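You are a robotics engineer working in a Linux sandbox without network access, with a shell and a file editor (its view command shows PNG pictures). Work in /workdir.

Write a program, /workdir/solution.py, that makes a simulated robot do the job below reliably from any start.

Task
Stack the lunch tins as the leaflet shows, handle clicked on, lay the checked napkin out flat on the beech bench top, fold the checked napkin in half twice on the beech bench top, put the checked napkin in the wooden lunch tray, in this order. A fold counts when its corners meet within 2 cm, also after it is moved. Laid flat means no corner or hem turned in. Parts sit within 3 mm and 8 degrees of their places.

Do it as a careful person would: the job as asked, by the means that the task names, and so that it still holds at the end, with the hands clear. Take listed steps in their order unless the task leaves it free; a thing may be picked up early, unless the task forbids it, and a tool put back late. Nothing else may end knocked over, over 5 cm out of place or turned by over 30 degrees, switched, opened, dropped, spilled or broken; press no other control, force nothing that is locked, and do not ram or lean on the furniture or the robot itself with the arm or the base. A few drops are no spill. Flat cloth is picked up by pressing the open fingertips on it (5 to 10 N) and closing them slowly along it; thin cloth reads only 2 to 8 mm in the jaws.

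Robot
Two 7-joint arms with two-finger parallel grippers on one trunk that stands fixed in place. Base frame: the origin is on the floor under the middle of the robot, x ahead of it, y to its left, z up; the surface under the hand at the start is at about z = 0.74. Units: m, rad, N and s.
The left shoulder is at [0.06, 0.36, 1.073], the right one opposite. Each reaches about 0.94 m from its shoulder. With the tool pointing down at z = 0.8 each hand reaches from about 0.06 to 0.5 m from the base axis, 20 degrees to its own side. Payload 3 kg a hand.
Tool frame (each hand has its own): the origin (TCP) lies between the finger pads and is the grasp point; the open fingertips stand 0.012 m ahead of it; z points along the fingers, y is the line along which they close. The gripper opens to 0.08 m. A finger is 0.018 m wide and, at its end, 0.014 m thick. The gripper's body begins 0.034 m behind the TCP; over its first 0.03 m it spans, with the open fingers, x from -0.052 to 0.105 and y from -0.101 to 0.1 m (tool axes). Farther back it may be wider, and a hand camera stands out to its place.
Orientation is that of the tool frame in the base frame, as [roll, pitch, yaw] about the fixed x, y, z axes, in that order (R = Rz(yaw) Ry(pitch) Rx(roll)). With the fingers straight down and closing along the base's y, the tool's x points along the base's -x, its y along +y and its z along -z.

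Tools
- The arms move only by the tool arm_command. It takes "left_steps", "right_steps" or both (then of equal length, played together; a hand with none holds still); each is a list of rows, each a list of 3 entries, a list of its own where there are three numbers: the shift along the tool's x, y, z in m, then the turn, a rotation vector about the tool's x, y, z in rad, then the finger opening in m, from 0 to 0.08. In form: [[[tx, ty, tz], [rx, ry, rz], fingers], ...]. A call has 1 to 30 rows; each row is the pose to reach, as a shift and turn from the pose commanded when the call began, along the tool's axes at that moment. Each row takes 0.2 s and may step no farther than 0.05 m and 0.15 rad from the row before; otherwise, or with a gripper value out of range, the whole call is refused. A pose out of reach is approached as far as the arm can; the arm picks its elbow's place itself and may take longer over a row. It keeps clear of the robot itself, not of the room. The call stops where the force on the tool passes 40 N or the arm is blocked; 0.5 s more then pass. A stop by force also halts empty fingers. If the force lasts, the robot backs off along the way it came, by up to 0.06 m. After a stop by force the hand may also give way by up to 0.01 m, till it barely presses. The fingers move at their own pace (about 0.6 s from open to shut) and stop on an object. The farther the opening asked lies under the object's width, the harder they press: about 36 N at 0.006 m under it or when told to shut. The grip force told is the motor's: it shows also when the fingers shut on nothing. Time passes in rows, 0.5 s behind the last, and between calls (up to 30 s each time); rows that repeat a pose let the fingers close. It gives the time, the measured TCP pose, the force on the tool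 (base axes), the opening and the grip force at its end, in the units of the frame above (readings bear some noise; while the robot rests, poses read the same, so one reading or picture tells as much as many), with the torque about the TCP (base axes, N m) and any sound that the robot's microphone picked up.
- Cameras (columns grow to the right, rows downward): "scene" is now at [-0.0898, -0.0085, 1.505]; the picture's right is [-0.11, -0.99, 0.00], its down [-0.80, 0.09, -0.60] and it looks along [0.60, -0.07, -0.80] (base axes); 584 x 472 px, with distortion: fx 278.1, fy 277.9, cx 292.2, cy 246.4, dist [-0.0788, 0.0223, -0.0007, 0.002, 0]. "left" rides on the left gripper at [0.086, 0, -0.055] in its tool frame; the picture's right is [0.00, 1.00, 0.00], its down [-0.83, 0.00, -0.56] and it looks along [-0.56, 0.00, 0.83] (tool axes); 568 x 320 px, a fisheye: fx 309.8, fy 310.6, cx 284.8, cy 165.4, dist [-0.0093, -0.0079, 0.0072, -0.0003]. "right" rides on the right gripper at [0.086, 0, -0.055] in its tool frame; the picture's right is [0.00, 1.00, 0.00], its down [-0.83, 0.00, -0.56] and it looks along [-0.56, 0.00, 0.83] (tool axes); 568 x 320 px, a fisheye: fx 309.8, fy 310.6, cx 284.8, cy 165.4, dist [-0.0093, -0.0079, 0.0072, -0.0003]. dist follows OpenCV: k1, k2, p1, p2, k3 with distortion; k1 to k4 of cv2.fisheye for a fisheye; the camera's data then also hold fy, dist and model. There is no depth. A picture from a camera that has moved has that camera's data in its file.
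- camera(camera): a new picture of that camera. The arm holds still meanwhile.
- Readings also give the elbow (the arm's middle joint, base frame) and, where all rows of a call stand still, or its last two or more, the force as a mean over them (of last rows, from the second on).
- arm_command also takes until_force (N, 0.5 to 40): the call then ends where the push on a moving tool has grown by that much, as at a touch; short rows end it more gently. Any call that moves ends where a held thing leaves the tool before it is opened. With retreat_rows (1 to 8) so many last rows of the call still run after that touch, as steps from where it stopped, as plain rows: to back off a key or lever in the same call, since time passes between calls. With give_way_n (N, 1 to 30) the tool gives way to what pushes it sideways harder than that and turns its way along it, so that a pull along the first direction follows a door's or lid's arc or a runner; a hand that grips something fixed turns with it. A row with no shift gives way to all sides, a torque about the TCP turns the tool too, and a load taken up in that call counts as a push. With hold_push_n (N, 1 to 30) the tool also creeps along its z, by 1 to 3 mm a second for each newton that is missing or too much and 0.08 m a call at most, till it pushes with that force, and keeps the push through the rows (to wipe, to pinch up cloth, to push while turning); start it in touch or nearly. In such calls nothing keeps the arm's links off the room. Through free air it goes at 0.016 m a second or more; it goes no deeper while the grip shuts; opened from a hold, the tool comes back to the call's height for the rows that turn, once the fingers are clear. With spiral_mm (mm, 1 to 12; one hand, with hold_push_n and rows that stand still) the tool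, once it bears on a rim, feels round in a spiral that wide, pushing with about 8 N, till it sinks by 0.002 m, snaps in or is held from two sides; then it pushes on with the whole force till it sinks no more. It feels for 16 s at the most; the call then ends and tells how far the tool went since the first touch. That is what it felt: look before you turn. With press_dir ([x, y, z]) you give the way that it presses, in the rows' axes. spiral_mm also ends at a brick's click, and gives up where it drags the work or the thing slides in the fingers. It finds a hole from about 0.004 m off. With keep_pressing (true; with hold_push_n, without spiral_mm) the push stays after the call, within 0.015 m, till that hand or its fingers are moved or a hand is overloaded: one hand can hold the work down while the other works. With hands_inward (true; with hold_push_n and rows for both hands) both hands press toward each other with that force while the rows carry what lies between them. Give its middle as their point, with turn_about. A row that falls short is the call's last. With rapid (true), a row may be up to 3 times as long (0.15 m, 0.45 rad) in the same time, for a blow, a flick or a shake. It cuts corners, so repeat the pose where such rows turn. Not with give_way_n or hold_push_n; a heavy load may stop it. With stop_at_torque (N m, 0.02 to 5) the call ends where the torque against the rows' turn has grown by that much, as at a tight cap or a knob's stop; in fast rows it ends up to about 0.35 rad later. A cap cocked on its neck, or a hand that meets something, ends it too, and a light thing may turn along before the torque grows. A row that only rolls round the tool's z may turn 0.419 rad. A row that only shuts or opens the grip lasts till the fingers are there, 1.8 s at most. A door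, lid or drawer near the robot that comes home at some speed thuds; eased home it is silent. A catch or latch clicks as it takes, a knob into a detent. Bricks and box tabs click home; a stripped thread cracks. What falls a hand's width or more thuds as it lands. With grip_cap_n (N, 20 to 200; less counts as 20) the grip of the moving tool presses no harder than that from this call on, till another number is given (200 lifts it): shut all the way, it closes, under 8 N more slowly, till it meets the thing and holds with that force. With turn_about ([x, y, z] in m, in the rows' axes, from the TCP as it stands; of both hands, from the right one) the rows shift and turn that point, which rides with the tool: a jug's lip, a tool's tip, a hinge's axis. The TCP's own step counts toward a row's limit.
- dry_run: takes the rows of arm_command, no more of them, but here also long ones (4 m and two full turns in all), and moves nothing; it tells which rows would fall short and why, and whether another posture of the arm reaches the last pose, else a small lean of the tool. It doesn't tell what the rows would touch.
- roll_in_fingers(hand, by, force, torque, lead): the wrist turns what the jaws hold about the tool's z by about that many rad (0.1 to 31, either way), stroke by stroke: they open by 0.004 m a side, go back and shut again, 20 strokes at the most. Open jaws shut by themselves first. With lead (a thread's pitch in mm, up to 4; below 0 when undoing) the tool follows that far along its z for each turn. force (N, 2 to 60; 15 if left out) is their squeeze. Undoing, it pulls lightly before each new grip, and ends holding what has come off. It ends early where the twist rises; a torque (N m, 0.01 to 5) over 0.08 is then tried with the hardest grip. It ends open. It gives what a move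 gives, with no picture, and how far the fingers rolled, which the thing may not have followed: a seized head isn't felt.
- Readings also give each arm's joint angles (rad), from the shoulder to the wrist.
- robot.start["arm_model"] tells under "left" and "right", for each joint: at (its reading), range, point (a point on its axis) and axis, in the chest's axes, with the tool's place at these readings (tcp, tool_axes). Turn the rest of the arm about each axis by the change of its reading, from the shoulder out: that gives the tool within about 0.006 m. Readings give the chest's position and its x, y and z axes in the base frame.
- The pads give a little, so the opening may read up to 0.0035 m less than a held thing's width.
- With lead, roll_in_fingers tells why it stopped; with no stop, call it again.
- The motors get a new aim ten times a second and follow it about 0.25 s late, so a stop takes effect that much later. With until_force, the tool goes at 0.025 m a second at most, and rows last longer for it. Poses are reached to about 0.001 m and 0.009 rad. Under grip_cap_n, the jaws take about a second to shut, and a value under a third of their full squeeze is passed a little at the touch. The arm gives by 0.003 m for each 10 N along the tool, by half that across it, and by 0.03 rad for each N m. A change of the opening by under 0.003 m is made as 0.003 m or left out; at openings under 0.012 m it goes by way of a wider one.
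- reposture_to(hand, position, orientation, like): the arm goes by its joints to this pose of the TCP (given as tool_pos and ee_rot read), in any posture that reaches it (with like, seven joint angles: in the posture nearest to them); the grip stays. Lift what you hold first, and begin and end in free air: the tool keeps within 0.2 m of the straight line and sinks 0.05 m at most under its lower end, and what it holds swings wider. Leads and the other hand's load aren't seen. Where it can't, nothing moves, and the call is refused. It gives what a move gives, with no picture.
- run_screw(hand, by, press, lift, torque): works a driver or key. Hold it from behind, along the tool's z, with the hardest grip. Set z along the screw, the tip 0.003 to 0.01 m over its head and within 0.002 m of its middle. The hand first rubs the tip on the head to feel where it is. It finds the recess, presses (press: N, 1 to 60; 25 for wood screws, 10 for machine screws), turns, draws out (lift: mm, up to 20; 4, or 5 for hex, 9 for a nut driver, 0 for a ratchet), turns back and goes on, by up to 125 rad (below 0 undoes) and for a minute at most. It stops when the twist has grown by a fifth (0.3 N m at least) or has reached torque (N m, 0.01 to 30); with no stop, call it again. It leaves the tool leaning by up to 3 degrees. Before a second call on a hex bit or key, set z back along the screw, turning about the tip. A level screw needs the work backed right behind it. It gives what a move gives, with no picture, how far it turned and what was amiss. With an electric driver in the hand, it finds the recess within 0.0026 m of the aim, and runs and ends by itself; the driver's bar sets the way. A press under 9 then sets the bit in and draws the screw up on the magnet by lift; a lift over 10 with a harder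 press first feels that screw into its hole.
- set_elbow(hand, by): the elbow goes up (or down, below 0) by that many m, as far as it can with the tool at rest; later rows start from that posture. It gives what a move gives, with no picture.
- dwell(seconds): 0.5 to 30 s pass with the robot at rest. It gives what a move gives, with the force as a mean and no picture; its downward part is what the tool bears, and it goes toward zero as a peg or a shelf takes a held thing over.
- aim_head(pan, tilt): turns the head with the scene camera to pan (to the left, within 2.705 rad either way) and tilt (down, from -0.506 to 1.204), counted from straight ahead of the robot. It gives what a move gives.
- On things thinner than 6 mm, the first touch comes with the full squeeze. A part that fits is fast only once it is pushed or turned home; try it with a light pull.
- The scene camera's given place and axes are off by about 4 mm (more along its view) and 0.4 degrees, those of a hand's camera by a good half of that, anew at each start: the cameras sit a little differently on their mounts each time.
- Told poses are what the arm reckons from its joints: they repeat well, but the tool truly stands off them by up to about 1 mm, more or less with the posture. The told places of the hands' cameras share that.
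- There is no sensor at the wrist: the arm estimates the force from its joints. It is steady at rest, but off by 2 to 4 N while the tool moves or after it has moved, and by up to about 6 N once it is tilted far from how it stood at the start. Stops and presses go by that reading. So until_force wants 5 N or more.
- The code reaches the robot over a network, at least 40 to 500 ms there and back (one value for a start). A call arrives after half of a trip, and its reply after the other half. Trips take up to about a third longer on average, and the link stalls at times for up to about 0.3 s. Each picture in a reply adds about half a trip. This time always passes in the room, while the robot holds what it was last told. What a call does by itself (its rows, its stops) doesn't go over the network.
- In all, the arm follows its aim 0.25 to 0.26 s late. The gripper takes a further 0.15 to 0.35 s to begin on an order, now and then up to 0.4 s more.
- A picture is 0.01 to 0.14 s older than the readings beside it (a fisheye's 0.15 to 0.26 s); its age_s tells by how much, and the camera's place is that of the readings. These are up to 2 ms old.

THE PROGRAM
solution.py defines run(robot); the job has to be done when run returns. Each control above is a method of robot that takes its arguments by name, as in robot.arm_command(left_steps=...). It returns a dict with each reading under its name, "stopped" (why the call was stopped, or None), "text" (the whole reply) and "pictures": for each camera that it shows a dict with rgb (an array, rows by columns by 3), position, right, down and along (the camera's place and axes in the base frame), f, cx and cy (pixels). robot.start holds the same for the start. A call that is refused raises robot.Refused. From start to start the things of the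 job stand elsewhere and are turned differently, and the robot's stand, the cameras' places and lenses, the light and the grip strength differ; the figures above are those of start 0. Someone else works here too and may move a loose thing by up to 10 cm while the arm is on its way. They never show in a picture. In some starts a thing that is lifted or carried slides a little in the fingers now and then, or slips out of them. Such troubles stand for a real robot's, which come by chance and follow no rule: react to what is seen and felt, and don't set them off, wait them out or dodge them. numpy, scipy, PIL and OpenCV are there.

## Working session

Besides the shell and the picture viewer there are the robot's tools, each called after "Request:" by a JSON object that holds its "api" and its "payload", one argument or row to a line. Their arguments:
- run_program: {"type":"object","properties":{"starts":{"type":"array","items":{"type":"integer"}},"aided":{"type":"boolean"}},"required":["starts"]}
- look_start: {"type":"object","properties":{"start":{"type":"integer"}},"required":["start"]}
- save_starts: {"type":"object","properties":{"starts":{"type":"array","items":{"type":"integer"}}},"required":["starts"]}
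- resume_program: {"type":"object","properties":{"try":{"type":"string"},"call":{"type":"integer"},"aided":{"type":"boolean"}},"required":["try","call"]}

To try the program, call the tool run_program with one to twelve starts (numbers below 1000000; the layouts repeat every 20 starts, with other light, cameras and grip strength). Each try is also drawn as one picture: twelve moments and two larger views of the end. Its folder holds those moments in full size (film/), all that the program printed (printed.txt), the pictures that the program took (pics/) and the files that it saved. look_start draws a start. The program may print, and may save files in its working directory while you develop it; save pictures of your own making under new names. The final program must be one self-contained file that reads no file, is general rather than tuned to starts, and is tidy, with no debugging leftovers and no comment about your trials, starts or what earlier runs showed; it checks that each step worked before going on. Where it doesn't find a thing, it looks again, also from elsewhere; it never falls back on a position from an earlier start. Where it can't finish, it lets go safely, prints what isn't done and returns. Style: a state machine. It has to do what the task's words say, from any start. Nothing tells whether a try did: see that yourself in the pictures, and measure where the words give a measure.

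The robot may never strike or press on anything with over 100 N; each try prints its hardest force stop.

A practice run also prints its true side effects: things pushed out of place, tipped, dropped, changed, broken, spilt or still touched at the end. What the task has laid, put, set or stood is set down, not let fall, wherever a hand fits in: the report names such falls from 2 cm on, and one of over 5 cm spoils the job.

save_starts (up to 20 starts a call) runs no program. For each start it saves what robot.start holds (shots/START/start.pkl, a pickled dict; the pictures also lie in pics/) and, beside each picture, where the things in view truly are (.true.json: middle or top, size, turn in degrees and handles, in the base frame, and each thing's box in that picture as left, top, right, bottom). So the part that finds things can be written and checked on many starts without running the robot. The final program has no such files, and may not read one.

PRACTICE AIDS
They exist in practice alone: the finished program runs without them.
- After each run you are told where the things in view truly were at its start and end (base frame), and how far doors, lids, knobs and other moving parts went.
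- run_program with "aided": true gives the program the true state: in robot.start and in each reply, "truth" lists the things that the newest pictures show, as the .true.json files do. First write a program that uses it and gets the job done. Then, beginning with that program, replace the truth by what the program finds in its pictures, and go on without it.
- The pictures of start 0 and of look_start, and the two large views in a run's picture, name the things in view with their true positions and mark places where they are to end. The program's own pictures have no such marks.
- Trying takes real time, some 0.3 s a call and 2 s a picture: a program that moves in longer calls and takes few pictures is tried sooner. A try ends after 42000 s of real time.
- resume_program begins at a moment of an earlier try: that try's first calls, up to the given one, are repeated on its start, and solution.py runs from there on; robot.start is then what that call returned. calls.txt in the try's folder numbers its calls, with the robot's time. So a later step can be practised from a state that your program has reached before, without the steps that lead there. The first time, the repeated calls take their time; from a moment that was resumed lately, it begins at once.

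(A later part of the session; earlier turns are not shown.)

```bash
cd /workdir; cat dev/p1_core.py dev/p2_arms.py
```

```text
"""Stack the lunch tins, then flatten the napkin, fold it twice and put it in the tray."""
from contextlib import suppress
from dataclasses import dataclass, replace
from itertools import combinations, product

import cv2
import numpy as np
from scipy import ndimage, optimize
from scipy.spatial.transform import Rotation

HANDS = ("left", "right")
SIDE = {"left": 1.0, "right": -1.0}
SHOULDER = {hand: np.array([0.06, 0.36 * SIDE[hand], 1.073]) for hand in HANDS}
BENCH_Z = 0.74
FINGERTIP = 0.0125
OPEN = 0.08
CAMERA_AT = np.array([0.086, 0.0, -0.055])
CAMERA_ALONG = np.array([-0.56, 0.0, 0.83]) / np.hypot(0.56, 0.83)
UP = np.array([0.0, 0.0, 1.0])


class Trouble(Exception):
    """A step did not work."""


# ---------------------------------------------------------------- geometry

def vec(*parts):
    return np.hstack(parts).astype(float)


def unit(v):
    return np.asarray(v, float) / (np.linalg.norm(v) + 1e-12)


def dist(a, b):
    return float(np.linalg.norm(np.subtract(a, b)))


def heading(angle):
    return np.array([np.cos(angle), np.sin(angle)])


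def bearing(v):
    return float(np.arctan2(v[1], v[0]))


def across(v):
    return np.array([-v[1], v[0]])


def nearest_angle(angle, wish, period=np.pi):
    """The angle plus whole periods that lies nearest to the wished one."""
    return wish + (angle - wish + period / 2) % period - period / 2


def turn(rotvec):
    return cv2.Rodrigues(np.asarray(rotvec, float))[0]


def fit_line(points):
    """A point on the best straight line through the points, and its direction."""
    middle = points.mean(0)
    return middle, np.linalg.svd(points - middle, full_matrices=False)[2][0]


def crossing(first, second):
    normals = np.array([across(first[1]), across(second[1])])
    return np.linalg.lstsq(normals, [normals[0] @ first[0], normals[1] @ second[0]], rcond=None)[0]


def best(options, margin, enough=0.02):
    """The first option that has enough margin, else the one with most, and its margin."""
    rated = []
    for option in options:
        rated.append((option, margin(option)))
        if rated[-1][1] >= enough:
            break
    if not rated:
        raise Trouble("there is no way to do it")
    return max(rated, key=lambda entry: entry[1])


@dataclass(frozen=True)
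class Pose:
    """A tool pose: fingers down with the camera facing yaw, then leaned by a level rotation vector."""
    point: np.ndarray
    yaw: float
    opening: float = OPEN
    lean: tuple = (0.0, 0.0)

    @property
    def axes(self):
        return turn(vec(self.lean, 0)) @ turn(UP * self.yaw) @ np.diag([-1.0, 1.0, -1.0])

    @property
    def flange(self):
        return self.point - 0.21 * self.axes[:, 2]

    def but(self, **changes):
        return replace(self, **changes)

    def shifted(self, x=0.0, y=0.0, z=0.0):
        return self.but(point=self.point + (x, y, z))

    def at_height(self, z):
        return self.but(point=vec(self.point[:2], z))

    def pitched(self, angle):
        """Leaned about the line of the jaws; above 0 the fingertips swing the way the camera faces."""
        return self.but(lean=self.lean - angle * across(heading(self.yaw)))

    def toward(self, goal, share):
        return Pose(self.point + (goal.point - self.point) * share, self.yaw + (goal.yaw - self.yaw) * share,
                    goal.opening, self.lean + np.subtract(goal.lean, self.lean) * share)

    def reach(self, hand):
        """How far the arm, with its elbow up, stays from being too folded or too stretched."""
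        fingers, flange = self.axes[:, 2], self.flange - SHOULDER[hand]
        along = flange @ fingers
        span = np.hypot(along, np.linalg.norm(flange - along * fingers) - 0.088)
        return min(span - 0.275, 0.71 - span)

    def within_reach(self, hand, most=0.7):
        """Leaned toward or away from the shoulder no more than the arm needs."""
        hinge = across(unit((self.point - SHOULDER[hand])[:2]))
        angles = sorted(np.arange(-most, most + 0.01, 0.05), key=abs)
        leaned = (self.but(lean=self.lean + hinge * angle) for angle in [0.0] + angles)
        return best(leaned, lambda pose: pose.reach(hand), 0.01)[0]


def pair(middle, angle, span, z, opening=0.0, pitch=0.0, twist=0.0):
    """Poses of both hands on a line that runs from right to left at an angle, cameras outward; twist turns the right."""
    left, right = (Pose(vec(middle + SIDE[hand] * heading(angle) * span / 2, z), angle - np.pi * (hand == "left"),
                        opening).pitched(pitch) for hand in HANDS)
    return {"left": left, "right": right.but(yaw=angle + twist)}


def arm_gap(poses):
    """How far, seen from above, each wrist stays from the other forearm."""
    gaps = []
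    for hand, other in (HANDS, HANDS[::-1]):
        arm, wrist = ((poses[h].flange - SHOULDER[other])[:2] for h in (other, hand))
        gaps.append(dist(wrist, unit(arm) * np.clip(wrist @ unit(arm), 0, np.linalg.norm(arm) - 0.088)))
    return min(gaps) - 0.165


def viewpoint(target, distance, yaw, slant=0.0, opening=OPEN):
    """The pose from which the hand's camera looks at a point, slanted forward from straight down."""
    pose = Pose(np.zeros(3), yaw, opening).pitched(slant - np.arctan2(-CAMERA_ALONG[0], CAMERA_ALONG[2]))
    return pose.but(point=target - pose.axes @ (CAMERA_AT + CAMERA_ALONG * distance))


def easy_yaw(hand, yaw):
    """Of two opposite ways to hold the hand, the one that suits its wrist."""
    return nearest_angle(yaw, -SIDE[hand] * 0.8)


# ---------------------------------------------------------------- pictures

class View:
    """One picture with its camera model."""

    def __init__(self, picture):
        self.rgb = np.asarray(picture["rgb"])
        self.place = np.array(picture["position"], float)
        u, _, vt = np.linalg.svd(np.array([picture[k] for k in ("right", "down", "along")], float))
        self.axes = u @ vt
        self.focal = np.array([picture["f"], picture.get("fy", picture["f"])])
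        self.centre = np.array([picture["cx"], picture["cy"]])
        self.lens = np.array(picture["dist"], float)
        self.fisheye = picture["model"] == "fisheye"
        self.clear = np.ones(self.rgb.shape[:2], np.float32)

    def hide(self, points):
        """Leave out the part of the picture that a solid with these outer points covers."""
        cv2.fillConvexPoly(self.clear, cv2.convexHull(np.int32(self.project(points))), 0)

    def hide_fingers(self, point, axes, opening):
        for side in (-1, 1):
            outline = [[x, side * (opening / 2 + y), z] for x in (-0.013, 0.013)
                       for y, z in ((-0.002, 0.014), (0.017, 0.014), (0.05, -0.03), (0.0, -0.03))]
            self.hide(point + np.array(outline) @ axes.T)

    def project(self, points):
        """Pixels of points in the base frame."""
        q = (np.asarray(points, float) - self.place) @ self.axes.T
        k = self.lens
        if self.fisheye:
            r = np.hypot(q[..., 0], q[..., 1]) + 1e-12
            t = np.arctan2(r, q[..., 2])
            xy = q[..., :2] * (t * np.polyval([*k[::-1], 1], t * t) / r)[..., None]
        else:
            x, y = np.moveaxis(np.clip(q[..., :2] / np.maximum(q[..., 2:], 1e-3), -2, 2), -1, 0)
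            r2 = x * x + y * y
            g = np.polyval([k[4], k[1], k[0], 1], r2)
            xy = np.stack([x * g + 2 * k[2] * x * y + k[3] * (r2 + 2 * x * x),
                           y * g + k[2] * (r2 + 2 * y * y) + 2 * k[3] * x * y], -1)
        return xy * self.focal + self.centre

    def sample(self, points, image=None):
        """The picture's values at a two-dimensional array of points."""
        uv = self.project(points).astype(np.float32)
        return cv2.remap(self.rgb if image is None else image, uv[..., 0], uv[..., 1], cv2.INTER_LINEAR)


class Plan:
    """A picture redrawn as a map of one level plane; rows run along x, columns along y."""

    def __init__(self, view, middle, half, z, cell):
        steps = np.arange(-round(half / cell), round(half / cell) + 1) * cell
        self.origin, self.cell, self.z = np.asarray(middle[:2]) + steps[0], cell, z
        self.xy = np.stack(np.meshgrid(middle[0] + steps, middle[1] + steps, indexing="ij"), -1)
        points = np.dstack([self.xy, np.full(self.xy.shape[:2], z)])
        self.rgb = view.sample(points).astype(np.float32)
        self.seen = view.sample(points, view.clear) > 0.99

    def place(self, index):
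        return self.origin + np.asarray(index, float) * self.cell

    def at(self, image, xy):
        """Values of a map-sized image at places."""
        index = np.moveaxis((np.asarray(xy) - self.origin) / self.cell, -1, 0)
        return ndimage.map_coordinates(image.astype(np.float32), index, order=1)

    def grown(self, mask, by):
        """The mask grown by a distance, or shrunk where that is below 0."""
        if by < 0:
            return ~self.grown(~mask, -by)
        return cv2.distanceTransform((~mask).astype(np.uint8), cv2.DIST_L2, 5) * self.cell <= by

    def closed(self, mask, by):
        return self.grown(self.grown(mask, by), -by)

    def opened(self, mask, by):
        return self.grown(self.grown(mask, -by), by)


def chroma(rgb):
    """How much redder than green and how much greener than blue the colours are, as logarithms."""
    r, g, b = np.moveaxis(np.log(rgb + 6.0), -1, 0)
    return r - g, g - b


def largest_patch(mask, weight=None):
    labels, count = ndimage.label(mask)
    if not count:
        return mask
    sizes = ndimage.sum(mask if weight is None else weight, labels, range(1, count + 1))
    return labels == 1 + int(np.argmax(sizes))


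# ---------------------------------------------------------------- the arms

class Arms:
    """Moves the hands through poses and keeps track of what they were last told."""

    def __init__(self, robot):
        self.robot = robot
        self.reading = robot.start
        self.heard = ""
        self.pose = {h: Pose(np.zeros(3), -SIDE[h] * 1.2, min(max(self.width(h), 0.0), OPEN)) for h in HANDS}
        self.pose = {h: self.measured(h) for h in HANDS}

    def width(self, hand):
        return self.reading[hand + "_gripper_width"]

    def force(self, hand):
        return np.array(self.reading[hand + "_wrist_force"])

    def measured(self, hand):
        axes = Rotation.from_euler("xyz", self.reading[hand + "_ee_rot"]).as_matrix()
        lean = unit(np.cross(-UP, axes[:, 2])) * np.arccos(np.clip(-axes[2, 2], -1, 1))
        yaw = nearest_angle(bearing(-(turn(-lean) @ axes)[:, 0]), self.pose[hand].yaw, 2 * np.pi)
        return Pose(np.array(self.reading[hand + "_tool_pos"], float), yaw, self.pose[hand].opening, lean[:2])

    def play(self, rows, **options):
        """Send poses of 0.2 s each; returns why the robot stopped early, or None."""
        for first in range(0, len(next(iter(rows.values()))), 30):
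            steps = {}
            for hand, poses in rows.items():
                origin, back = self.pose[hand].point, self.pose[hand].axes.T
                steps[hand + "_steps"] = [
                    [(back @ (p.point - origin)).tolist(), Rotation.from_matrix(back @ p.axes).as_rotvec().tolist(),
                     float(p.opening)] for p in poses[first:first + 30]]
            self.reading = self.robot.arm_command(**steps, **options)
            self.heard += self.reading["text"].partition("heard:")[2]
            stopped = self.reading["stopped"]
            for hand, poses in rows.items():
                self.pose[hand] = poses[first:first + 30][-1]
                if stopped or "hold_push_n" in options or "give_way_n" in options:
                    self.pose[hand] = self.measured(hand)
            if stopped:
                return stopped
        return None

    def rows(self, routes, speed):
        """Cut routes with equal numbers of waypoints into rows that the hands play together."""
        rows = {hand: [] for hand in routes}
        last = {hand: self.pose[hand] for hand in routes}
        for goals in zip(*routes.values()):
            goals = dict(zip(routes, goals))
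            need = max(max(dist(last[h].point, g.point) / (0.2 * speed),
                           (abs(g.yaw - last[h].yaw) + dist(g.lean, last[h].lean)) / 0.14) for h, g in goals.items())
            count = max(int(np.ceil(need - 1e-6)), 1)
            for hand, goal in goals.items():
                rows[hand] += [last[hand].toward(goal, (k + 1) / count) for k in range(count)]
            last = goals
        return rows

    def follow(self, routes, speed=0.24, ease=0, leeway=0.02, **options):
        """Move hands along waypoints, the last stretch in at least ease rows; any stop on the way is trouble."""
        routes = {hand: list(route) for hand, route in routes.items()}
        for hand, route in routes.items():
            before = ([self.pose[hand]] + route)[-2]
            route[-1:-1] = [before.toward(route[-1], k / ease) for k in range(1, ease)]
        stopped = self.play(self.rows(routes, speed), **options)
        if stopped:
            raise Trouble(stopped)
        for hand in routes:
            short = dist(self.measured(hand).point, self.pose[hand].point)
            if short > 0.02:
                self.pose[hand] = self.measured(hand)
            if short > leeway:
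                raise Trouble(f"the {hand} hand fell short")

    def go(self, hand, *route, **options):
        self.follow({hand: route}, **options)

    def look(self, camera):
        view = View(self.robot.camera(camera=camera)["pictures"][camera])
        if camera in HANDS:
            pose = self.measured(camera)
            view.hide_fingers(pose.point, pose.axes, self.width(camera))
        return view

    def travel(self, goals, room, **options):
        """Up, across and down to poses, high enough to pass over whatever stands in the way."""
        if all(dist(self.pose[hand].point, goal.point) < 0.1 for hand, goal in goals.items()):
            return self.follow({hand: [goal] for hand, goal in goals.items()}, **options)
        for height in (0.85, 0.98, 1.1):
            routes = {}
            for hand, goal in goals.items():
                ends = self.pose[hand], goal
                routes[hand] = [p.at_height(max(p.point[2], height)).within_reach(hand) for p in ends] + [goal]
            if all(room.clearance(a.toward(b, share)) > 0.025
                   for a, b, _ in routes.values() for share in np.linspace(0.1, 0.9, 9)):
                break
        self.follow(routes, **options)
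```

```bash
cd /workdir; cat dev/p3_room.py dev/p6_clothsee.py dev/p8_tray.py dev/p9_job.py; cat dev/dbg.py dev/x_29.py dev/lg.sh dev/tl.py dev/ed.py
```

```text
# ---------------------------------------------------------------- the room

TRAY_HALF = 0.125
TRAY_FLOOR = 0.745
TRAY_TOP = 0.77
BOARD_HALF = 0.16
BOARD_Z = 0.752
HAND_BALLS = np.array([[0, y, -0.069, 0.035] for y in (-0.07, -0.035, 0, 0.035, 0.07)] + [
    [0, 0, -0.005, 0.02], [0, 0.03, -0.02, 0.015], [0, -0.03, -0.02, 0.015], [-0.033, 0, -0.056, 0.022],
    [0.05, 0, -0.065, 0.025], [0.086, 0, -0.06, 0.026], [0, 0, -0.16, 0.06]])


@dataclass(frozen=True)
class Square:
    centre: np.ndarray
    yaw: float
    half: float

    def gap(self, points):
        """Distances of points from the square, below 0 inside it."""
        way = heading(self.yaw)
        beyond = np.abs((points - self.centre) @ np.array([way, across(way)]).T) - self.half
        return np.linalg.norm(np.maximum(beyond, 0), axis=-1) + np.minimum(beyond.max(-1), 0)

    def rim(self):
        return rectangle(self.centre, self.yaw, 2 * self.half, 2 * self.half)


def rectangle(centre, angle, length, width):
    """Points along the sides of a rectangle whose length lies at an angle."""
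    a, b = heading(angle) * length / 2, across(heading(angle)) * width / 2
    corners = centre + np.array([a + b, a - b, -a - b, b - a, a + b])
    return np.vstack([np.linspace(p, q, 6, endpoint=False) for p, q in zip(corners, corners[1:])])


@dataclass
class Room:
    """The bench's near and right edges and what stands on it; posts are rows of x, y, radius and top."""
    near: float
    right: float
    board: Square
    tray: Square
    posts: np.ndarray

    def floor_gap(self, points, tray=True):
        """The least distance of points on the bench from its edges and from the things on it."""
        gaps = [points[:, 0] - self.near, points[:, 1] - self.right, self.board.gap(points),
                np.linalg.norm(points[:, None] - self.posts[:, :2], axis=-1) - self.posts[:, 2]]
        return min(gap.min() for gap in gaps + [self.tray.gap(points)] * tray)

    def level(self, xy):
        """The height of the surface at a place."""
        return BOARD_Z if self.board.gap(xy) < 0.03 else TRAY_FLOOR if self.tray.gap(xy) < 0 else BENCH_Z

    def clearance(self, pose):
        """How far a hand stays from the things that stand up from the bench."""
        balls = pose.point + HAND_BALLS[:, :3] @ pose.axes.T
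        beside = np.linalg.norm(balls[:, None, :2] - self.posts[:, :2], axis=-1) - self.posts[:, 2]
        posts = np.maximum(beside, balls[:, 2:] - self.posts[:, 3]).min(1, initial=1)
        walls = np.maximum(abs(self.tray.gap(balls[:, :2])), balls[:, 2] - TRAY_TOP + 0.008)
        return (np.minimum(posts, walls) - HAND_BALLS[:, 3]).min()

    def ease(self, poses):
        """The least margin that hands have to the limits of their arms and wrists, to things and to each other."""
        margins = [arm_gap(poses)] if len(poses) == 2 else []
        for hand, pose in poses.items():
            twist = SIDE[hand] * (pose.yaw - bearing(pose.point - SHOULDER[hand]))
            margins += [pose.reach(hand), 0.1 * min(1.9 - twist, twist + 3.45), self.clearance(pose)]
        return min(margins)


def find_square(plan, redness, half):
    """The square of that size which is redder along the inside of its sides than outside them, or None."""
    steps = np.arange(-round(1.5 * half / plan.cell), round(1.5 * half / plan.cell) + 1) * plan.cell
    grid = np.stack(np.meshgrid(steps, steps, indexing="ij"), -1)
    found = []
    for yaw in np.radians(np.arange(-45, 45, 2.5)):
        score = 0
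        for way in (heading(yaw + k * np.pi / 2) for k in range(4)):
            inside = (half - grid @ way) / 0.01
            kernel = inside * np.exp(-inside ** 2) * (abs(grid @ across(way)) < half - 0.01)
            score += np.clip(cv2.filter2D(np.float32(redness), -1, 2 * kernel / abs(kernel).sum()), -0.15, 0.15) / 4
        found.append((score.max(), Square(plan.xy.reshape(-1, 2)[score.argmax()], yaw, half)))
    score, square = max(found, key=lambda entry: entry[0])
    return square if score > 0.045 else None


def find_room(view):
    """The room as the head's camera shows it, or None."""
    plan = Plan(view, (0.62, -0.08), 0.78, BENCH_Z + 0.008, 0.004)
    x, y = np.moveaxis(plan.xy, -1, 0)
    redness, yellowness = chroma(cv2.GaussianBlur(plan.rgb, (0, 0), 0.8))
    middle = plan.seen & (np.hypot(x - 0.7, y + 0.15) < 0.25)
    red, yellow = np.median(redness[middle]), np.median(yellowness[middle])
    wood = plan.seen & (yellowness > 0.62 * yellow) & (redness > 0.4 * red)
    patch = largest_patch(plan.opened(wood, 0.012), middle)
    near = np.median(np.where(patch, x, np.inf).min(0)[patch.any(0)]) + 0.016
    right = np.median(np.where(patch, y, np.inf).min(1)[patch.any(1)][:150])
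    shade = np.where(wood | (redness > red), np.clip(redness - red, -0.1, 0.25), 0)
    tray = find_square(plan, shade, TRAY_HALF)
    board = tray and find_square(plan, shade * (tray.gap(plan.xy) > 0.04), BOARD_HALF)
    if not board:
        return None
    others = plan.seen & ~wood & (x > near + 0.02) & (x < near + 0.7) & (y > right + 0.02) & (y < right + 1.19)
    others = plan.opened(others & (board.gap(plan.xy) > 0.03) & (tray.gap(plan.xy) > 0.02), 0.008)
    labels, count = ndimage.label(plan.closed(others, 0.02))
    posts = [np.zeros((0, 4))]
    for thing in (labels == k + 1 for k in range(count)):
        napkin_or_arm = redness[thing].mean() > red or x[thing].min() < near + 0.04
        if not napkin_or_arm:
            depth = np.cumsum(thing, 0) * plan.cell
            height = np.minimum(0.02 + 1.4 * depth, 0.27 if thing.sum() * plan.cell ** 2 > 0.03 else 0.035)
            cells = np.dstack([x, y, np.full(x.shape, 0.018), BENCH_Z + height])
            posts.append(cells[::6, ::6][(thing & (depth < 0.2))[::6, ::6]])
    return Room(near, right, board, tray, np.vstack(posts))


# ---------------------------------------------------------------- seeing the napkin

NAPKIN = 0.352
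CHECKS = 24
CHECK = NAPKIN / CHECKS


@dataclass
class Corner:
    """A point of the napkin's outline; match tells how much the checks there look like one of its own corners."""
    tip: np.ndarray
    inward: np.ndarray
    angle: float
    flaw: float
    match: float = 0.0

    @property
    def grade(self):
        """About 1 for a corner of the napkin that lies flat, below 0.5 for other points."""
        return self.match - 0.8 * abs(self.angle - np.pi / 2) - 40 * max(self.flaw - 0.002, 0)

    def hem(self, side):
        """The direction of the hem that leaves the corner to the left (1) or right (-1) of its middle line."""
        return heading(bearing(self.inward) + side * self.angle / 2)


class Cloth:
    """The napkin as it shows in a plan."""

    def __init__(self, plan):
        self.plan = plan
        redness, yellowness = chroma(cv2.GaussianBlur(plan.rgb, (0, 0), 0.7))
        self.redness = redness
        self.mask = self._segment(redness, yellowness)
        self.area = self.mask.sum() * plan.cell ** 2
        self.middle = plan.xy[self.mask].mean(0) if self.area else None
        contours, _ = cv2.findContours(self.mask.astype(np.uint8), cv2.RETR_EXTERNAL, cv2.CHAIN_APPROX_NONE)
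        self.outline = self._evened(plan.place(contours[0][:, 0, ::-1])) if self.area > 4e-4 else np.zeros((0, 2))
        self.cut = plan.at(plan.grown(~np.pad(plan.seen[1:-1, 1:-1], 1), 0.004), self.outline) > 0
        self.corners = self._corners()

    def _segment(self, redness, yellowness):
        plan = self.plan
        tint = redness - 1.2 * yellowness
        wood = np.percentile(tint[plan.seen], 35) if plan.seen.any() else 0
        red = plan.opened(plan.seen & (tint > wood + 0.55) & (redness > 0.4), 0.0018)
        labels, count = ndimage.label(red)
        sizes = np.bincount(labels.ravel()) * plan.cell ** 2
        squares = red & (sizes < 4 * CHECK ** 2)[labels]
        core = largest_patch(plan.closed(squares, 0.016), squares / sizes[labels])
        if len(np.unique(labels[core & squares])) < 6:
            return np.zeros_like(core)
        core = largest_patch(plan.closed(red & plan.grown(core, 0.03), 0.014), core)
        paleness = np.minimum(redness, 0.3) - 1.2 * yellowness
        near = plan.grown(core, 1.7 * CHECK)
        around = plan.seen & plan.grown(near, 0.03) & ~near
        white = np.percentile(paleness[core], 25)
        floor = np.percentile(paleness[around], 50) if around.any() else wood
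        glare = (plan.rgb[..., 1] > 243) & (redness < 0.06) & ~plan.grown(core, 1.1 * CHECK)
        cloth = plan.seen & near & ~glare & (paleness > white - np.clip(0.42 * (white - floor), 0.06, 0.16))
        cloth = plan.opened(ndimage.binary_fill_holes(cloth | core), 0.003)
        return ndimage.binary_fill_holes(largest_patch(plan.closed(cloth, 0.008), core))

    @staticmethod
    def _evened(outline):
        """The outline with a point every 2 mm."""
        ring = np.vstack([outline, outline[:1]])
        run = np.r_[0, np.cumsum(np.linalg.norm(np.diff(ring, axis=0), axis=1))]
        return np.stack([np.interp(np.arange(0, run[-1], 0.002), run, ring[:, k]) for k in (0, 1)], -1)

    def _corners(self, arm=20):
        """Places where two fairly straight stretches of the outline meet in a point."""
        ring = self.outline
        if len(ring) < 4 * arm:
            return []
        chord = (np.roll(ring, arm, 0) + np.roll(ring, -arm, 0)) / 2
        sharpness = np.linalg.norm(chord - ring, axis=1) * (self.plan.at(self.mask, (chord + ring) / 2) > 0.5)
        peaks = (sharpness == ndimage.maximum_filter1d(sharpness, arm + 1, mode="wrap")) & (sharpness > 0.014)
        found = []
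        for i in np.flatnonzero(peaks):
            if self.cut[(i + np.arange(-arm // 2, arm // 2 + 1)) % len(ring)].any():
                continue
            sides = [ring[(i + way * np.arange(5, arm + 5)) % len(ring)] for way in (-1, 1)]
            lines = [fit_line(side) for side in sides]
            ways = [way * np.sign(way @ (middle - ring[i])) for middle, way in lines]
            tip = crossing(*lines)
            flaw = max(np.abs((side - tip) @ across(way)).max() for side, way in zip(sides, ways))
            if dist(tip, ring[i]) > 0.018:
                tip, flaw = ring[i], flaw + 0.01
            inward = unit(ways[0] + ways[1])
            found.append(Corner(tip, inward, np.arccos(np.clip(ways[0] @ ways[1], -1, 1)), flaw,
                                self._corner_match(tip, inward)))
        return found

    def _likeness(self, points, u, v):
        """Best correlation, over small shifts, of the picture with the checks at check coordinates u and v."""
        shifts = np.array([[x, y] for x in (-1, 0, 1) for y in (-1, 0, 1)]) * 0.003
        seen = np.minimum(self.plan.at(self.redness, points + shifts[:, None]), 0.8)
        stripes = np.array([((u + i) % 2 < 1) * 1.0 + ((v + j) % 2 < 1) for i in (0, 1) for j in (0, 1)])
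        seen, checks = [(m - m.mean(1)[:, None]) / (m.std(1)[:, None] + 1e-6) for m in (seen, stripes ** 2)]
        return (checks @ seen.T / len(u)).max(1)

    def _corner_match(self, tip, inward):
        u, v = np.mgrid[0.25:3:0.5, 0.25:3:0.5].reshape(2, -1)
        ways = [heading(bearing(inward) - np.pi / 4 + twist) for twist in (-0.1, 0, 0.1)]
        return max(self._likeness(tip + CHECK * (np.outer(u, w) + np.outer(v, across(w))), u, v).max() for w in ways)

    def lies_flat_along(self, corner, side):
        """How well the checks show in the strip along one hem of a corner."""
        u, v = np.mgrid[0.25:3.5:0.5, 0.25:2:0.5].reshape(2, -1)
        way = corner.hem(side)
        return self._likeness(corner.tip + CHECK * (np.outer(u, way) - side * np.outer(v, across(way))), u, v).max()

    def edge_at(self, spot, inward, leeway=0.025):
        """The spot moved along a line onto the outline, or None where the outline does not show there."""
        depth, aside = (self.outline - spot) @ inward, (self.outline - spot) @ across(inward)
        here = (abs(depth) < leeway) & (abs(aside) < 0.012) & ~self.cut
        return spot + inward * np.percentile(depth[here], 20) if here.sum() > 5 else None

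    def phase(self, spot, way):
        """How far, as an angle, a spot lies along a way behind the beginning of a red stripe."""
        t, s = np.mgrid[-1.875:2:0.25, -1.75:2:0.5].reshape(2, -1)
        seen = self.plan.at(self.redness, spot + CHECK * (np.outer(t, way) + np.outer(s, across(way))))
        return np.angle(1j * seen @ np.exp(-1j * np.pi * t))

    def bend(self, a, b):
        """How far the outline strays from the straight line between two of its points."""
        i, j = sorted(int(np.argmin(np.linalg.norm(self.outline - p, axis=1))) for p in (a, b))
        stretches = self.outline[i:j + 1], np.vstack([self.outline[j:], self.outline[:i + 1]])
        return np.abs((min(stretches, key=len) - a) @ across(unit(b - a))).max()

    def hems(self):
        """Pairs of the napkin's own corners that have one hem between them, the neatest first."""
        found = []
        for a, b in combinations([k for k in self.corners if k.grade > 0.35], 2):
            way = unit(b.tip - a.tip)
            same_side = (a.inward @ across(way)) * (b.inward @ across(way)) > 0.2
            if same_side and min(a.inward @ way, -b.inward @ way) > 0.35 and 0.3 < dist(a.tip, b.tip) < 0.37:
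                fault = abs(dist(a.tip, b.tip) - NAPKIN) + 0.5 * self.bend(a.tip, b.tip)
                found.append((fault - 0.03 * min(a.grade, b.grade), a, b))
        return [(a, b) for _, a, b in sorted(found, key=lambda entry: entry[0])]

    def quad(self):
        """The corners of the four-sided figure that fits the outline, in order round it, or None."""
        if len(self.outline) < 80 or self.cut.mean() > 0.1:
            return None
        box = cv2.boxPoints(cv2.minAreaRect(self.outline.astype(np.float32))).astype(float)
        lines = []
        for a, b in zip(box, np.roll(box, -1, 0)):
            along = (self.outline - a) @ unit(b - a) / dist(a, b)
            side = self.outline[(abs(along - 0.5) < 0.4) & (abs((self.outline - a) @ across(unit(b - a))) < 0.035)]
            if len(side) < 15:
                return None
            lines.append(fit_line(side))
        return np.array([crossing(lines[k - 1], lines[k]) for k in range(4)])

    def flatness(self):
        """How well the worst part shows the checks of the open napkin, and how much its worst corner or hem lacks."""
        quad = self.quad()
        if quad is None or self.area < 0.9 * NAPKIN ** 2:
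            return 0.0, NAPKIN
        blocks = []
        for i, j in np.mgrid[:CHECKS:4, :CHECKS:4].reshape(2, -1).T:
            u, v = np.mgrid[i + 0.25:i + 4:0.5, j + 0.25:j + 4:0.5].reshape(2, -1)
            s, t = u / CHECKS, v / CHECKS
            blocks.append(self._likeness(np.stack([(1 - s) * (1 - t), s * (1 - t), s * t, (1 - s) * t], -1) @ quad, u, v))
        rim = np.vstack([np.linspace(a, b, 24) for a, b in zip(quad, np.roll(quad, -1, 0))])
        gaps = np.linalg.norm(rim[:, None] - self.outline, axis=-1).min(1)
< truncated lines 288-298 >
... arms.follow({hand: [arms.pose[hand].at_height(max(arms.pose[hand].point[2], 1.0)), ASIDE[hand]] for hand in HANDS}, leeway=1)


class Tray:
    """Slides the tray over the bench with the right hand on its far wall."""

    def __init__(self, arms, room):
        self.arms, self.room = arms, room
        self.home = None
        self.parking = Square(vec(room.near + 0.185, room.right + 0.14), 0.0, TRAY_HALF)

    def locate(self):
        room = self.room
        for distance in (0.4, 0.48, 0.4):
            view = viewpoint(vec(room.tray.centre + (0.015, 0), BENCH_Z), distance, 0.0, 0.13).within_reach("right")
            self.arms.travel({"right": view}, room, leeway=0.2)
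            tray = find_tray(self.arms.look("right"), room.tray.centre, 0.13)
            if tray:
                room.tray = tray
                return
            step_aside(self.arms)
            room.tray = (find_room(self.arms.look("scene")) or room).tray
        raise Trouble("the tray is not to be seen")

    @staticmethod
    def grip(tray, opening, up=0.0):
        return Pose(vec(tray.centre + heading(tray.yaw) * 0.1225, TRAY_TOP + 0.002 + up), tray.yaw + np.pi / 2, opening)

    def take(self):
        arms = self.arms
        for _ in range(3):
            self.locate()
            tray = self.room.tray
            arms.travel({"right": self.grip(tray, 0.03, 0.08)}, self.room)
            arms.go("right", self.grip(tray, 0.03, 0.018))
            if not arms.play(arms.rows({"right": [self.grip(tray, 0.03)]}, 0.05), until_force=9):
                arms.play({"right": [self.grip(tray, 0.0)]}, grip_cap_n=40)
                if 0.0025 < arms.width("right") < 0.012:
                    self.home = self.home or tray
                    return
            self.let_go()
        raise Trouble("the tray was not caught")

    def let_go(self):
        pose = self.arms.measured("right").but(opening=0.02)
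        self.arms.go("right", pose, pose, pose, pose.shifted(z=0.08), leeway=1)

    def slide(self, goal):
        """Along the bench's near side, round the things farther back."""
        self.take()
        start = self.room.tray
        nearer, farther = sorted((start, goal), key=lambda tray: tray.centre[0])
        corner = replace(farther, centre=vec(nearer.centre[0], farther.centre[1]))
        try:
            self.arms.go("right", self.grip(corner, 0.0), self.grip(goal, 0.0), speed=0.15)
            if self.arms.width("right") < 0.0025:
                raise Trouble("the tray slipped")
            self.room.tray = goal
        finally:
            self.let_go()

    def stands_at(self, place):
        tray = self.room.tray
        return dist(tray.centre, place.centre) < 0.025 and abs(nearest_angle(tray.yaw - place.yaw, 0, np.pi / 2)) < 0.15


# ---------------------------------------------------------------- the job

class Job:
    """The state machine: each state is a method that does one step, checks it, and names the next state."""

    TRIES = {"look_round": 4, "stack_tins": 24, "flatten": 12}
    CLOTH_STEPS = "flatten", "fold_once", "fold_twice", "fill_tray", "check"
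    TASKS = ("the tins are not stacked with the handle clicked on", "the napkin is not laid out flat",
             "the napkin is not folded twice", "the napkin is not in the tray", "the tray is not back in its place")

    def __init__(self, robot):
        self.robot, self.arms = robot, Arms(robot)
        self.room = self.tins = self.tray = self.napkin = self.cloth = None
        self.visits = {}
        self.done = 0

    def look_round(self):
        self.robot.aim_head(pan=(0.0, -0.15, 0.15, 0.0)[self.visits["look_round"] - 1], tilt=0.9)
        step_aside(self.arms)
        self.room = find_room(self.arms.look("scene"))
        if not self.room:
            return "look_round"
        self.tins, self.tray = Tins(self.arms, self.room), Tray(self.arms, self.room)
        return "stack_tins"

    def stack_tins(self):
        self.tins.survey()
        if PARTS[self.tins.top] is not GRIP:
            self.tins.add()
            return "stack_tins"
        self.done = 1
        self.napkin = Napkin(self.arms, self.room)
        return "park_tray"

    def park_tray(self):
        self.arms.travel({"left": self.napkin.rest}, self.room, leeway=0.2)
        if self.tray.home is None or not self.tray.stands_at(self.tray.parking):
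            self.tray.slide(self.tray.parking)
        return "flatten"

    def flatten(self):
        self.done = 1
        self.cloth = self.napkin.flatten()
        self.done = 2
        return "fold_once"

    def fold_once(self):
        self.cloth = self.napkin.fold_once(self.cloth)
        return "fold_twice"

    def fold_twice(self):
        self.napkin.fold_twice(self.cloth)
        self.done = 3
        return "fetch_tray"

    def fetch_tray(self):
        self.tray.slide(self.napkin.berth)
        return "fill_tray"

    def fill_tray(self):
        self.napkin.put_in_tray(1)
        self.done = 4
        return "return_tray"

    def return_tray(self):
        self.tray.slide(self.tray.home)
        self.tray.locate()
        return "check" if self.tray.stands_at(self.tray.home) else "return_tray"

    def check(self):
        self.napkin.check_in_tray()
        self.done = 5
        return "finish"

    def recover(self, state):
        """Free the hands after a step that did not work."""
        if state == "stack_tins" and self.tins.carrying:
            self.tins.set_down()
        if state in self.CLOTH_STEPS:
            self.napkin.let_go()

    def finish(self):
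        if self.tray and self.tray.home and not self.tray.stands_at(self.tray.home):
            step_aside(self.arms)
            self.tray.slide(self.tray.home)
        step_aside(self.arms)

    def attempt(self, action, *arguments):
        """Do something again till nothing stops it, three times at the most."""
        for _ in range(3):
            with suppress(Trouble, self.robot.Refused):
                return action(*arguments)

    def run(self):
        state = "look_round"
        while state != "finish":
            self.visits[state] = self.visits.get(state, 0) + 1
            if self.visits[state] > self.TRIES.get(state, 14):
                break
            try:
                log('##', state, self.arms.reading["t"])
                state = getattr(self, state)()
            except (Trouble, self.robot.Refused) as trouble:
                print(f"{state}: {str(trouble)[:70]}")
                log('TROUBLE', str(trouble)[:100], [l[:150] for l in self.arms.reading['text'].split('\n') if 'reach' in l])
                self.attempt(self.recover, state)
                if state in self.CLOTH_STEPS:
                    state = "park_tray"
        self.attempt(self.finish)
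        print("done" if self.done == len(self.TASKS) else "not done: " + "; ".join(self.TASKS[self.done:]))


def run(robot):
    Job(robot).run()


# ---- development only
import os, pickle
START=int(os.getcwd().split('start')[-1].split('_')[0]) if 'start' in os.getcwd().split('/')[-1] else 0
def log(*a):
    with open('log.txt','a') as f: print(*[np.round(x,4).tolist() if isinstance(x,(np.ndarray,float)) else x for x in a],file=f)
LIMIT=[1e9]
class Quit(Exception): pass
class Spy:
    def __init__(s,robot):
        s.r=robot; s.start=robot.start; s.Refused=robot.Refused; s.last=robot.start; s.n=0; s.truth={t['name']:t for t in robot.start.get('truth',[])}; s.calls=0; s.cloth=0
    def __getattr__(s,name):
        def call(**k):
            if s.last.get('t',0)>LIMIT[0]: print('time limit'); raise Quit()
            r=getattr(s.r,name)(**k); s.calls+=1
            if 'hold_push_n' in k and s.cloth: log('   [%d t=%.0f] press'%(s.calls,r['t']),[(h[0],round(r[h+'_gripper_width']*1000,1),round(r[h+'_tool_pos'][2]*1000-740,1),round(r[h+'_wrist_force'][2])) for h in HANDS if h+'_steps' in k])
            if 't' in r: s.last=r
            if r.get('stopped'): log('   [%d t=%.1f] %s'%(s.calls,s.last['t'],r['stopped'][:90]))
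            if name=='camera':
                import inspect
                fn=[f.function for f in inspect.stack()[1:6] if not f.function.startswith(('look','<','view','glance'))][0]
                for t in r.get('truth',[]): s.truth[t['name']]=t
                d=dict(r); d['readings']={a:b for a,b in s.last.items() if a not in('pictures','truth')}
                pickle.dump(d,open('%03d_%s.pkl'%(s.calls,fn),'wb'))
                t=next((t for t in r.get('truth',[]) if 'napkin' in t['name']),None)
                if t and s.cloth:
                    c=np.array(t['own_corners']); 
                    line='%s open %.2f top %.3f'%(fn,t['lies_open'],t['top_z'])+' '+str(np.int32(c*1000-[0,0,741]).tolist()).replace(' ','')
                    d=sorted(dist(a,b) for a,b in combinations(c,2))
                    if t['lies_open']<0.56: line+=' S%d'%(d[-1]*1000) if d[-1]<0.12 else ' P%d,%d'%(d[0]*1000,d[1]*1000)
                    if line!=getattr(s,'line',0): log('   [%d t=%.1f] '%(s.calls,s.last['t'])+line)
                    s.line=line
            return r
        return call
class TNapkin(Napkin):
    spy=0
    def press(s,grips,inward=None,force=8):
        super().press(grips,inward,force)
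        if s.spy and 'left' in grips: s.pinched()
    def pinched(s): s.arms.look('scene')
    def hoist(s,lay):
        super().hoist(lay)
        if s.spy:
            s.arms.look('scene')
            if lay.length<0.15: s.hung()
    def hung(s):
        if s.spy==1: s.arms.look('left'); s.arms.look('right'); s.spy=2
class NapJob(Job):
    def stack_tins(s):
        s.tins.survey(); s.robot.cloth=1; s.done=1; s.napkin=TNapkin(s.arms,s.room); return 'park_tray'
    def flatten(s):
        s.napkin.spy=0; r=super().flatten(); s.napkin.spy=1; return r
    def fold_twice(s):
        super().fold_twice()
        for f in (0,0,1) if K&1 else (0,1,0):
            log('REHANG',f); s.napkin.even_out(f)
        return 'fetch_tray'
    def fill_tray(s):
        s.napkin.put_in_tray(K//2%2); raise Quit()
STARTS=[0,1,2,3,5,6,8,10,11,12,16,17]
def run(robot):
    global K,STAGGER,HEM_MARGIN,RIDGE2,RIDGE2_FORCE
    K=STARTS.index(START%20); LIMIT[0]=400
    STAGGER,HEM_MARGIN,RIDGE2,RIDGE2_FORCE=[(0,.025,.06,8),(0.005,.006,.05,8),(0,.016,.05,5)][K%3]
    log('variant',STAGGER,HEM_MARGIN,RIDGE2,RIDGE2_FORCE)
    try: NapJob(Spy(robot)).run()
    except Quit: pass
#!/bin/bash
r=$1; shift
for s in "$@"; do echo "== $s"; cat /workdir/runs/${r}_start$s/log.txt | grep -v -E "${SKIP:-refine|strips|apex ease}" | sed -e 's/^ *//' -e 's/ t=\([0-9]*\)\.[0-9]\]/ \1]/' -e "s/[()']//g" -e 's/, /,/g' -e 's/ top 0\./ ^/' | cut -c1-${W:-150}; done
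import sys,pickle,glob,os
src=''.join(open('/workdir/dev/'+f).read() for f in sorted(os.listdir('/workdir/dev')) if f.startswith('p') and f[1].isdigit())
def log(*a): print(np.round(a[-1],2),end=' ')
exec(compile(src,'parts','exec'))
def load(f):
    r=pickle.load(open(f,'rb')); cam,pic=next(iter(r['pictures'].items())); v=View(pic)
    if cam!='scene' and 'readings' in r:
        q=r['readings']; v.hide_fingers(np.array(q[cam+'_tool_pos']),Rotation.from_euler('xyz',q[cam+'_ee_rot']).as_matrix(),q[cam+'_gripper_width'])
    return v,r
def truth(r,key):
    return next((t for t in r.get('truth',[]) if key in t['name']),None)
def canvas(P,sc=1):
    im=P.rgb[::-1,::-1,::-1].astype(np.uint8).copy(); im[~P.seen[::-1,::-1]]//=3
    im=cv2.resize(im,None,fx=sc,fy=sc); n=P.rgb.shape[0]
    return im,lambda xy:np.int32(np.round((n-1-(np.asarray(xy)[...,:2]-P.origin)[...,::-1]/P.cell+0.5)*sc-0.5))
def sheet(ims,cols,out='/workdir/dev/a.png'):
    H=max(i.shape[0] for i in ims); W=max(i.shape[1] for i in ims)
    ims=[cv2.copyMakeBorder(i,0,H-i.shape[0],0,W-i.shape[1],0) for i in ims]
    while len(ims)%cols: ims.append(ims[0]*0)
    cv2.imwrite(out,np.vstack([np.hstack(ims[i:i+cols]) for i in range(0,len(ims),cols)]))
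def draw_cloth(f,half=0.25,cell=0.0015,sc=1):
    v,r=load(f); t=truth(r,'napkin'); c=t['centre'] if t else v.place+v.axes[2]*(0.74-v.place[2])/v.axes[2][2]
    P=Plan(v,c,half,0.742,cell); C=Cloth(P); im,px=canvas(P,sc)
    if len(C.outline): cv2.polylines(im,[px(C.outline)],True,(255,0,0))
    for p,q in C.hems(): cv2.line(im,px(p.tip+p.inward*.02),px(q.tip+q.inward*.02),(0,255,255),2)
    for k in C.corners:
        cv2.line(im,px(k.tip),px(k.tip+k.inward*0.03),(0,160,0),2); cv2.putText(im,'%d/%.0f'%(k.match*100,k.grade*100),px(k.tip-k.inward*0.015)-[20,0],0,.4,(0,0,0))
    fl=C.flatness()
    t=truth(r,'napkin')
    if t:
        for q in t['own_corners']: cv2.circle(im,px(q),3,(255,0,255),-1 if q[2]<0.746 else 1)
    cv2.putText(im,f.split('start')[-1][:-4]+' %.2f f%.2f g%.0f T%.2f'%(C.area/NAPKIN**2,fl[0],fl[1]*1000,t['lies_open'] if t else 0),(3,12),0,.45,(0,255,0))
    return im
def crop(f,key='napkin',half=90,size=334):
    v,r=load(f); t=truth(r,key); cx,cy=np.int32(v.project(t['centre'])) if t else (292,200)
    im=cv2.copyMakeBorder(v.rgb[...,::-1],half,half,half,half,0)[cy:cy+2*half,cx:cx+2*half]
    im=cv2.resize(im,(size,size),interpolation=cv2.INTER_CUBIC); cv2.putText(im,f.split('start')[-1][:-4],(3,12),0,.45,(0,255,0)); return im
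def overlay(v,items,box=None,sc=3):
    im=cv2.resize(v.rgb[...,::-1],None,fx=sc,fy=sc,interpolation=cv2.INTER_CUBIC); allp=[]
    for shape,fr in items:
        pts,ways=fr.place(shape[:,:3]),shape[:,3:6]@fr.axes.T
        sides=np.cross(ways,pts-v.place); sides/=np.linalg.norm(sides,axis=1,keepdims=True); st=(sides@fr.axes[:,2:])**2; sides*=np.sqrt(shape[:,6:7]**2*(1-st)+shape[:,7:]**2*st)/2
        for e in (pts+sides,pts-sides):
            for p in (v.project(e)+0.5)*sc-0.5: cv2.circle(im,np.int32(p*16),16,(0,255,0),-1,cv2.LINE_AA,4); allp.append(p)
    lo=np.int32(np.clip(np.min(allp,0)-15,0,None)); hi=np.int32(np.max(allp,0)+15)
    return np.ascontiguousarray(im[lo[1]:hi[1],lo[0]:hi[0]][::-1,::-1])
def true_frame(r,key,z=None):
    t=truth(r,key); return upright(t['centre'][:2],t['foot_top_z'][1] if z is None else z,np.radians(t['yaw']))
def diff(a,b):
    return np.round((a.point-b.point)*1000,1).tolist(),np.round(np.degrees(Rotation.from_matrix(a.axes@b.axes.T).as_rotvec()),1).tolist()
STAND=(0.02,0.02,0.003,1e-5,1e-5,0.2); HELD=(0.005,0.005,0.005,0.05,0.05,0.05)
import re
class Ed:
    def __init__(s,f): s.f='/workdir/dev/'+f; s.s=open(s.f).read()
    def sub(s,a,b,n=1):
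        assert s.s.count(a)==n,(s.s.count(a),a); s.s=s.s.replace(a,b); return s
    def method(s,name,new):
        m=re.search(r'(    @(staticmethod|property)\n)?    def %s\(.*?(?=\n    (def |@|# ---)|\n\n(def |class |# ---|@)|\Z)'%name,s.s,re.S)
        s.s=s.s[:m.start()]+(new.strip('\n')+'\n' if new else '')+s.s[m.end()+(not new):]; return s
    def func(s,name,new):
        m=re.search(r'^def %s\(.*?(?=\n\n(def |class |# ---|@)|\Z)'%name,s.s,re.S|re.M)
        s.s=s.s[:m.start()]+new.strip('\n')+'\n'+s.s[m.end():]; return s
    def save(s): open(s.f,'w').write(s.s)
```

```bash
cd /workdir; cat dev/x_lib.py | head -50; cat dev/x_f2.py dev/x_f3.py dev/x_f4.py; ls runs | sed 's/_start.*//' | uniq -c | tr '\n' ' '
```

```text
TOUCH = BENCH_Z + FINGERTIP
RUN = int(os.path.basename(os.getcwd()).split('_')[0]) if os.path.basename(os.getcwd())[:3].isdigit() else 0
class Lab:
    def __init__(s,robot):
        s.robot=Spy(robot); s.a=Arms(s.robot)
    def see(s,name,cam='scene'):
        s.a.look(cam); t=s.robot.truth['checked napkin']; c=np.array(t['own_corners'])
        log('%-9s t=%.0f open %.2f top %d'%(name,s.a.reading.get('t',0),t['lies_open'],t['top_z']*1000-741),str(np.int32(c*1000-[0,0,741]).tolist()).replace(' ',''),'w',[round(s.a.width(h)*1000,1) for h in HANDS])
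        return c
    def pinch(s,grips,force=8,layers=1,lift=0.04,cap=25,keep=0):
        a=s.a
        grips={h:g.at_height(TOUCH+0.002*layers+0.001+0.009*np.hypot(*g.lean)) for h,g in grips.items()}
        a.follow({h:[g.shifted(z=0.08),g.shifted(z=0.03),g.shifted(z=0.011),g] for h,g in grips.items()},ease=3)
        t0=a.reading['t']
        st=a.play({h:[g]*4+[g.but(opening=0)] for h,g in grips.items()},hold_push_n=force,grip_cap_n=cap)
        log('  pinch dt %.1f'%(a.reading['t']-t0),[(h,a.width(h),round(float(a.pose[h].point[2]),4),float(round(a.force(h)[2],1))) for h in grips])
        a.play(a.rows({h:[a.pose[h].shifted(z=0.015),a.pose[h].shifted(z=lift)] for h in grips},0.13))
        return all(a.width(h)>0.0012 for h in grips)
    def arc(s,ends,n=12,rise=0.36):
        a=s.a; route={}
        for h,e in ends.items():
            p=a.pose[h]; L=dist(p.point,e.point)
            route[h]=[p.toward(e,(1-np.cos(np.pi*k/n))/2).shifted(z=rise*L*np.sin(np.pi*k/n)) for k in range(1,n)]+[e]
        a.follow(route,ease=2)
    def tuck(s,hems,layers=1,gather=0.034,gap=0.006,force=8,lift=0.04,step=0.0012,asym=1.0,pitch=0):
        """hems: hand -> (point on hem, inward unit, yaw)"""
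        a=s.a; G=gather+gap; th=step*layers/(G+0.009); grips={}
        for h,(p,n,yaw) in hems.items():
            grips[h]=Pose(vec(p+n*(G/2-gap),TOUCH+0.0015+step*layers/2+0.0005*layers+0.009*pitch),yaw,G,-th*across(n)).pitched(pitch)
        a.follow({h:[g.shifted(z=0.08),g.shifted(z=0.03),g.shifted(z=0.011),g] for h,g in grips.items()},ease=3)
        t0=a.reading['t']
        st=a.play({h:[g]*4+[g.but(opening=G*(1-k/5)).shifted(*hems[h][1]*asym*G/2*k/5) for k in (1,2,3,4,5,5,5,5)] for h,g in grips.items()},hold_push_n=force,grip_cap_n=25)
        log('  tuck dt %.1f'%(a.reading['t']-t0),[(h,a.width(h),round(float(a.pose[h].point[2]),4),float(round(a.force(h)[2],1))) for h in grips])
        a.play(a.rows({h:[a.pose[h].shifted(z=0.015),a.pose[h].shifted(z=lift)] for h in grips},0.13))
        return all(a.width(h)>0.0012 for h in grips)
    def wipe(s,outs,slot=0.008,by=0.05):
        a=s.a; r={}
        for h,u in outs.items():
            p=a.pose[h].but(opening=slot); r[h]=[p]+[p.shifted(*u*by*k/4) for k in (1,2,3,4)]+[p.shifted(*u*(by+0.01),0.02),p.shifted(*u*(by+0.01),0.06),p.shifted(*u*(by+0.01),0.10)]
        a.follow(r,leeway=0.1)
    def lay(s,ends,way,length,extra=0.05,z=0.005,hang=0.02):
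        """ends: hand -> final pose; the cloth hangs length below the hands"""
        a=s.a; r={}
        for h,e in ends.items():
            at=lambda back,up:e.at_height(TOUCH+z+up).shifted(*(-way*back))
            r[h]=[at(length+extra,length+hang),at(length+extra-0.03,length-0.035),at(length*0.55,length*0.42),at(0.035,0.022),at(0,0)]
        return r
    def letgo(s,hands,opening=0.03):
        a=s.a

def spread(c): return round(max(dist(p[:2],q[:2]) for p in c for q in c)*1000)
def run(robot):
    L=Lab(robot); a=L.a; c=L.see('flat'); xy=lambda v:np.array(v[:2])
    m={'left':xy(c[0]+c[3])/2,'right':xy(c[1]+c[2])/2}; v=unit(m['left']-m['right']); G=0.045
    grips={h:Pose(vec(m[h]-SIDE[h]*v*0.025,0),bearing(-SIDE[h]*v),G) for h in HANDS}
    a.follow({h:[grips[h].at_height(0.88)] for h in HANDS})
    ok=L.pinch(grips); c=L.see('lifted','left')
    if not ok: return
    way=across(v)*np.sign(-across(v)[0])
    ends={h:a.pose[h].shifted(*way*0.09) for h in HANDS}
    r=L.lay(ends,way,0.165)
    a.follow({h:[a.pose[h].shifted(z=0.08),r[h][0]] for h in HANDS}); c=L.see('hang')
    a.follow({h:r[h][1:] for h in HANDS},ease=3); c=L.see('held','left')
    L.letgo(HANDS); c=L.see('fold1','right')
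    log('miss',dist(c[0],c[3]),dist(c[1],c[2]))
    mid=(xy(a.pose['left'].point)+xy(a.pose['right'].point))/2
    a.follow({'left':[Pose(vec(0.47,0.33,1.08),-0.5)],'right':[viewpoint(vec(mid-way*0.09,BENCH_Z),0.33,0,0.1)]},leeway=0.1); c=L.see('over','right')

def spread(c): return round(max(dist(p[:2],q[:2]) for p in c for q in c)*1000)
def run(robot):
    L=Lab(robot); a=L.a; c=L.see('half','right'); xy=lambda v:np.array(v[:2])
    l=xy(c[0]+c[3])/2; r=xy(c[1]+c[2])/2; v=unit(l-r); n=across(v)*np.sign(-across(v)[0]); G=0.06
    g=Pose(vec((l+r)/2+n*0.07,0),bearing(-n),G)
    a.go('right',g.at_height(0.86))
    ok=L.pinch({'right':g},layers=2); c=L.see('lifted','right')
    if not ok: return
    way=-v
    ends={'right':a.pose['right'].shifted(*way*0.09)}
    r=L.lay(ends,way,0.165)
    a.go('right',a.pose['right'].shifted(z=0.08),r['right'][0]); c=L.see('hang'); L.see('hang','right')
    a.go('right',*r['right'][1:],ease=3); c=L.see('held','right')
    L.letgo(['right']); c=L.see('fold2','right')
    log('spread',spread(c))
    mid=xy(a.pose['right'].point)
    a.go('right',viewpoint(vec(mid-way*0.09,BENCH_Z),0.25,0,0.1),leeway=0.1); c=L.see('over','right')

def run(robot):
    L=Lab(robot); a=L.a; c=L.see('flat'); D=np.radians
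    l=xy(c[0]+c[3])/2; r=xy(c[1]+c[2])/2
    phi2=D(25); way=-across(heading(phi2)); spine=np.array([0.52,-0.12])+way*0.08
    c=L.fold((l+r)/2,bearing(l-r),dist(l,r)-0.05,0.045,0,1,spine,phi2,way,'fold1')
    if c is None: return
    log('miss',dist(c[0],c[3]),dist(c[1],c[2]))
    l=xy(c[0]+c[3])/2; r=xy(c[1]+c[2])/2; n=across(unit(l-r)); n*=np.sign(n[1])
    a.follow({h:[L.ridge((l+r)/2,D(100),0.4,0.06,0.1,0.95)[h]] for h in HANDS}); L.see('between','right')
    phi2=D(115); way=across(heading(phi2)); spine=np.array([0.52,-0.12])+way*0.08
    c=L.fold((l+r)/2-n*0.083,bearing(n),0.125,0.06,0.2,2,spine,phi2,way,'fold2')
    if c is None: return
    log('spread',spread(c))
    a.follow({'left':[a.pose['left'].shifted(y=0.1,z=0.12),Pose(vec(0.47,0.33,1.08),-0.5)],'right':[a.pose['right'].shifted(z=0.05),viewpoint(vec(spine-way*0.09,BENCH_Z),0.25,0.4,0.1)]},leeway=0.1); c=L.see('over','right')
      1 002       1 003       1 004       3 005       6 006       6 007      10 008      12 009      12 010       1 011       1 012       1 013       1 014       1 015       1 016       1 017       1 018       1 019       1 020       8 021       1 022      12 023       3 024       4 025      12 026      10 027      12 028      12 029 
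```

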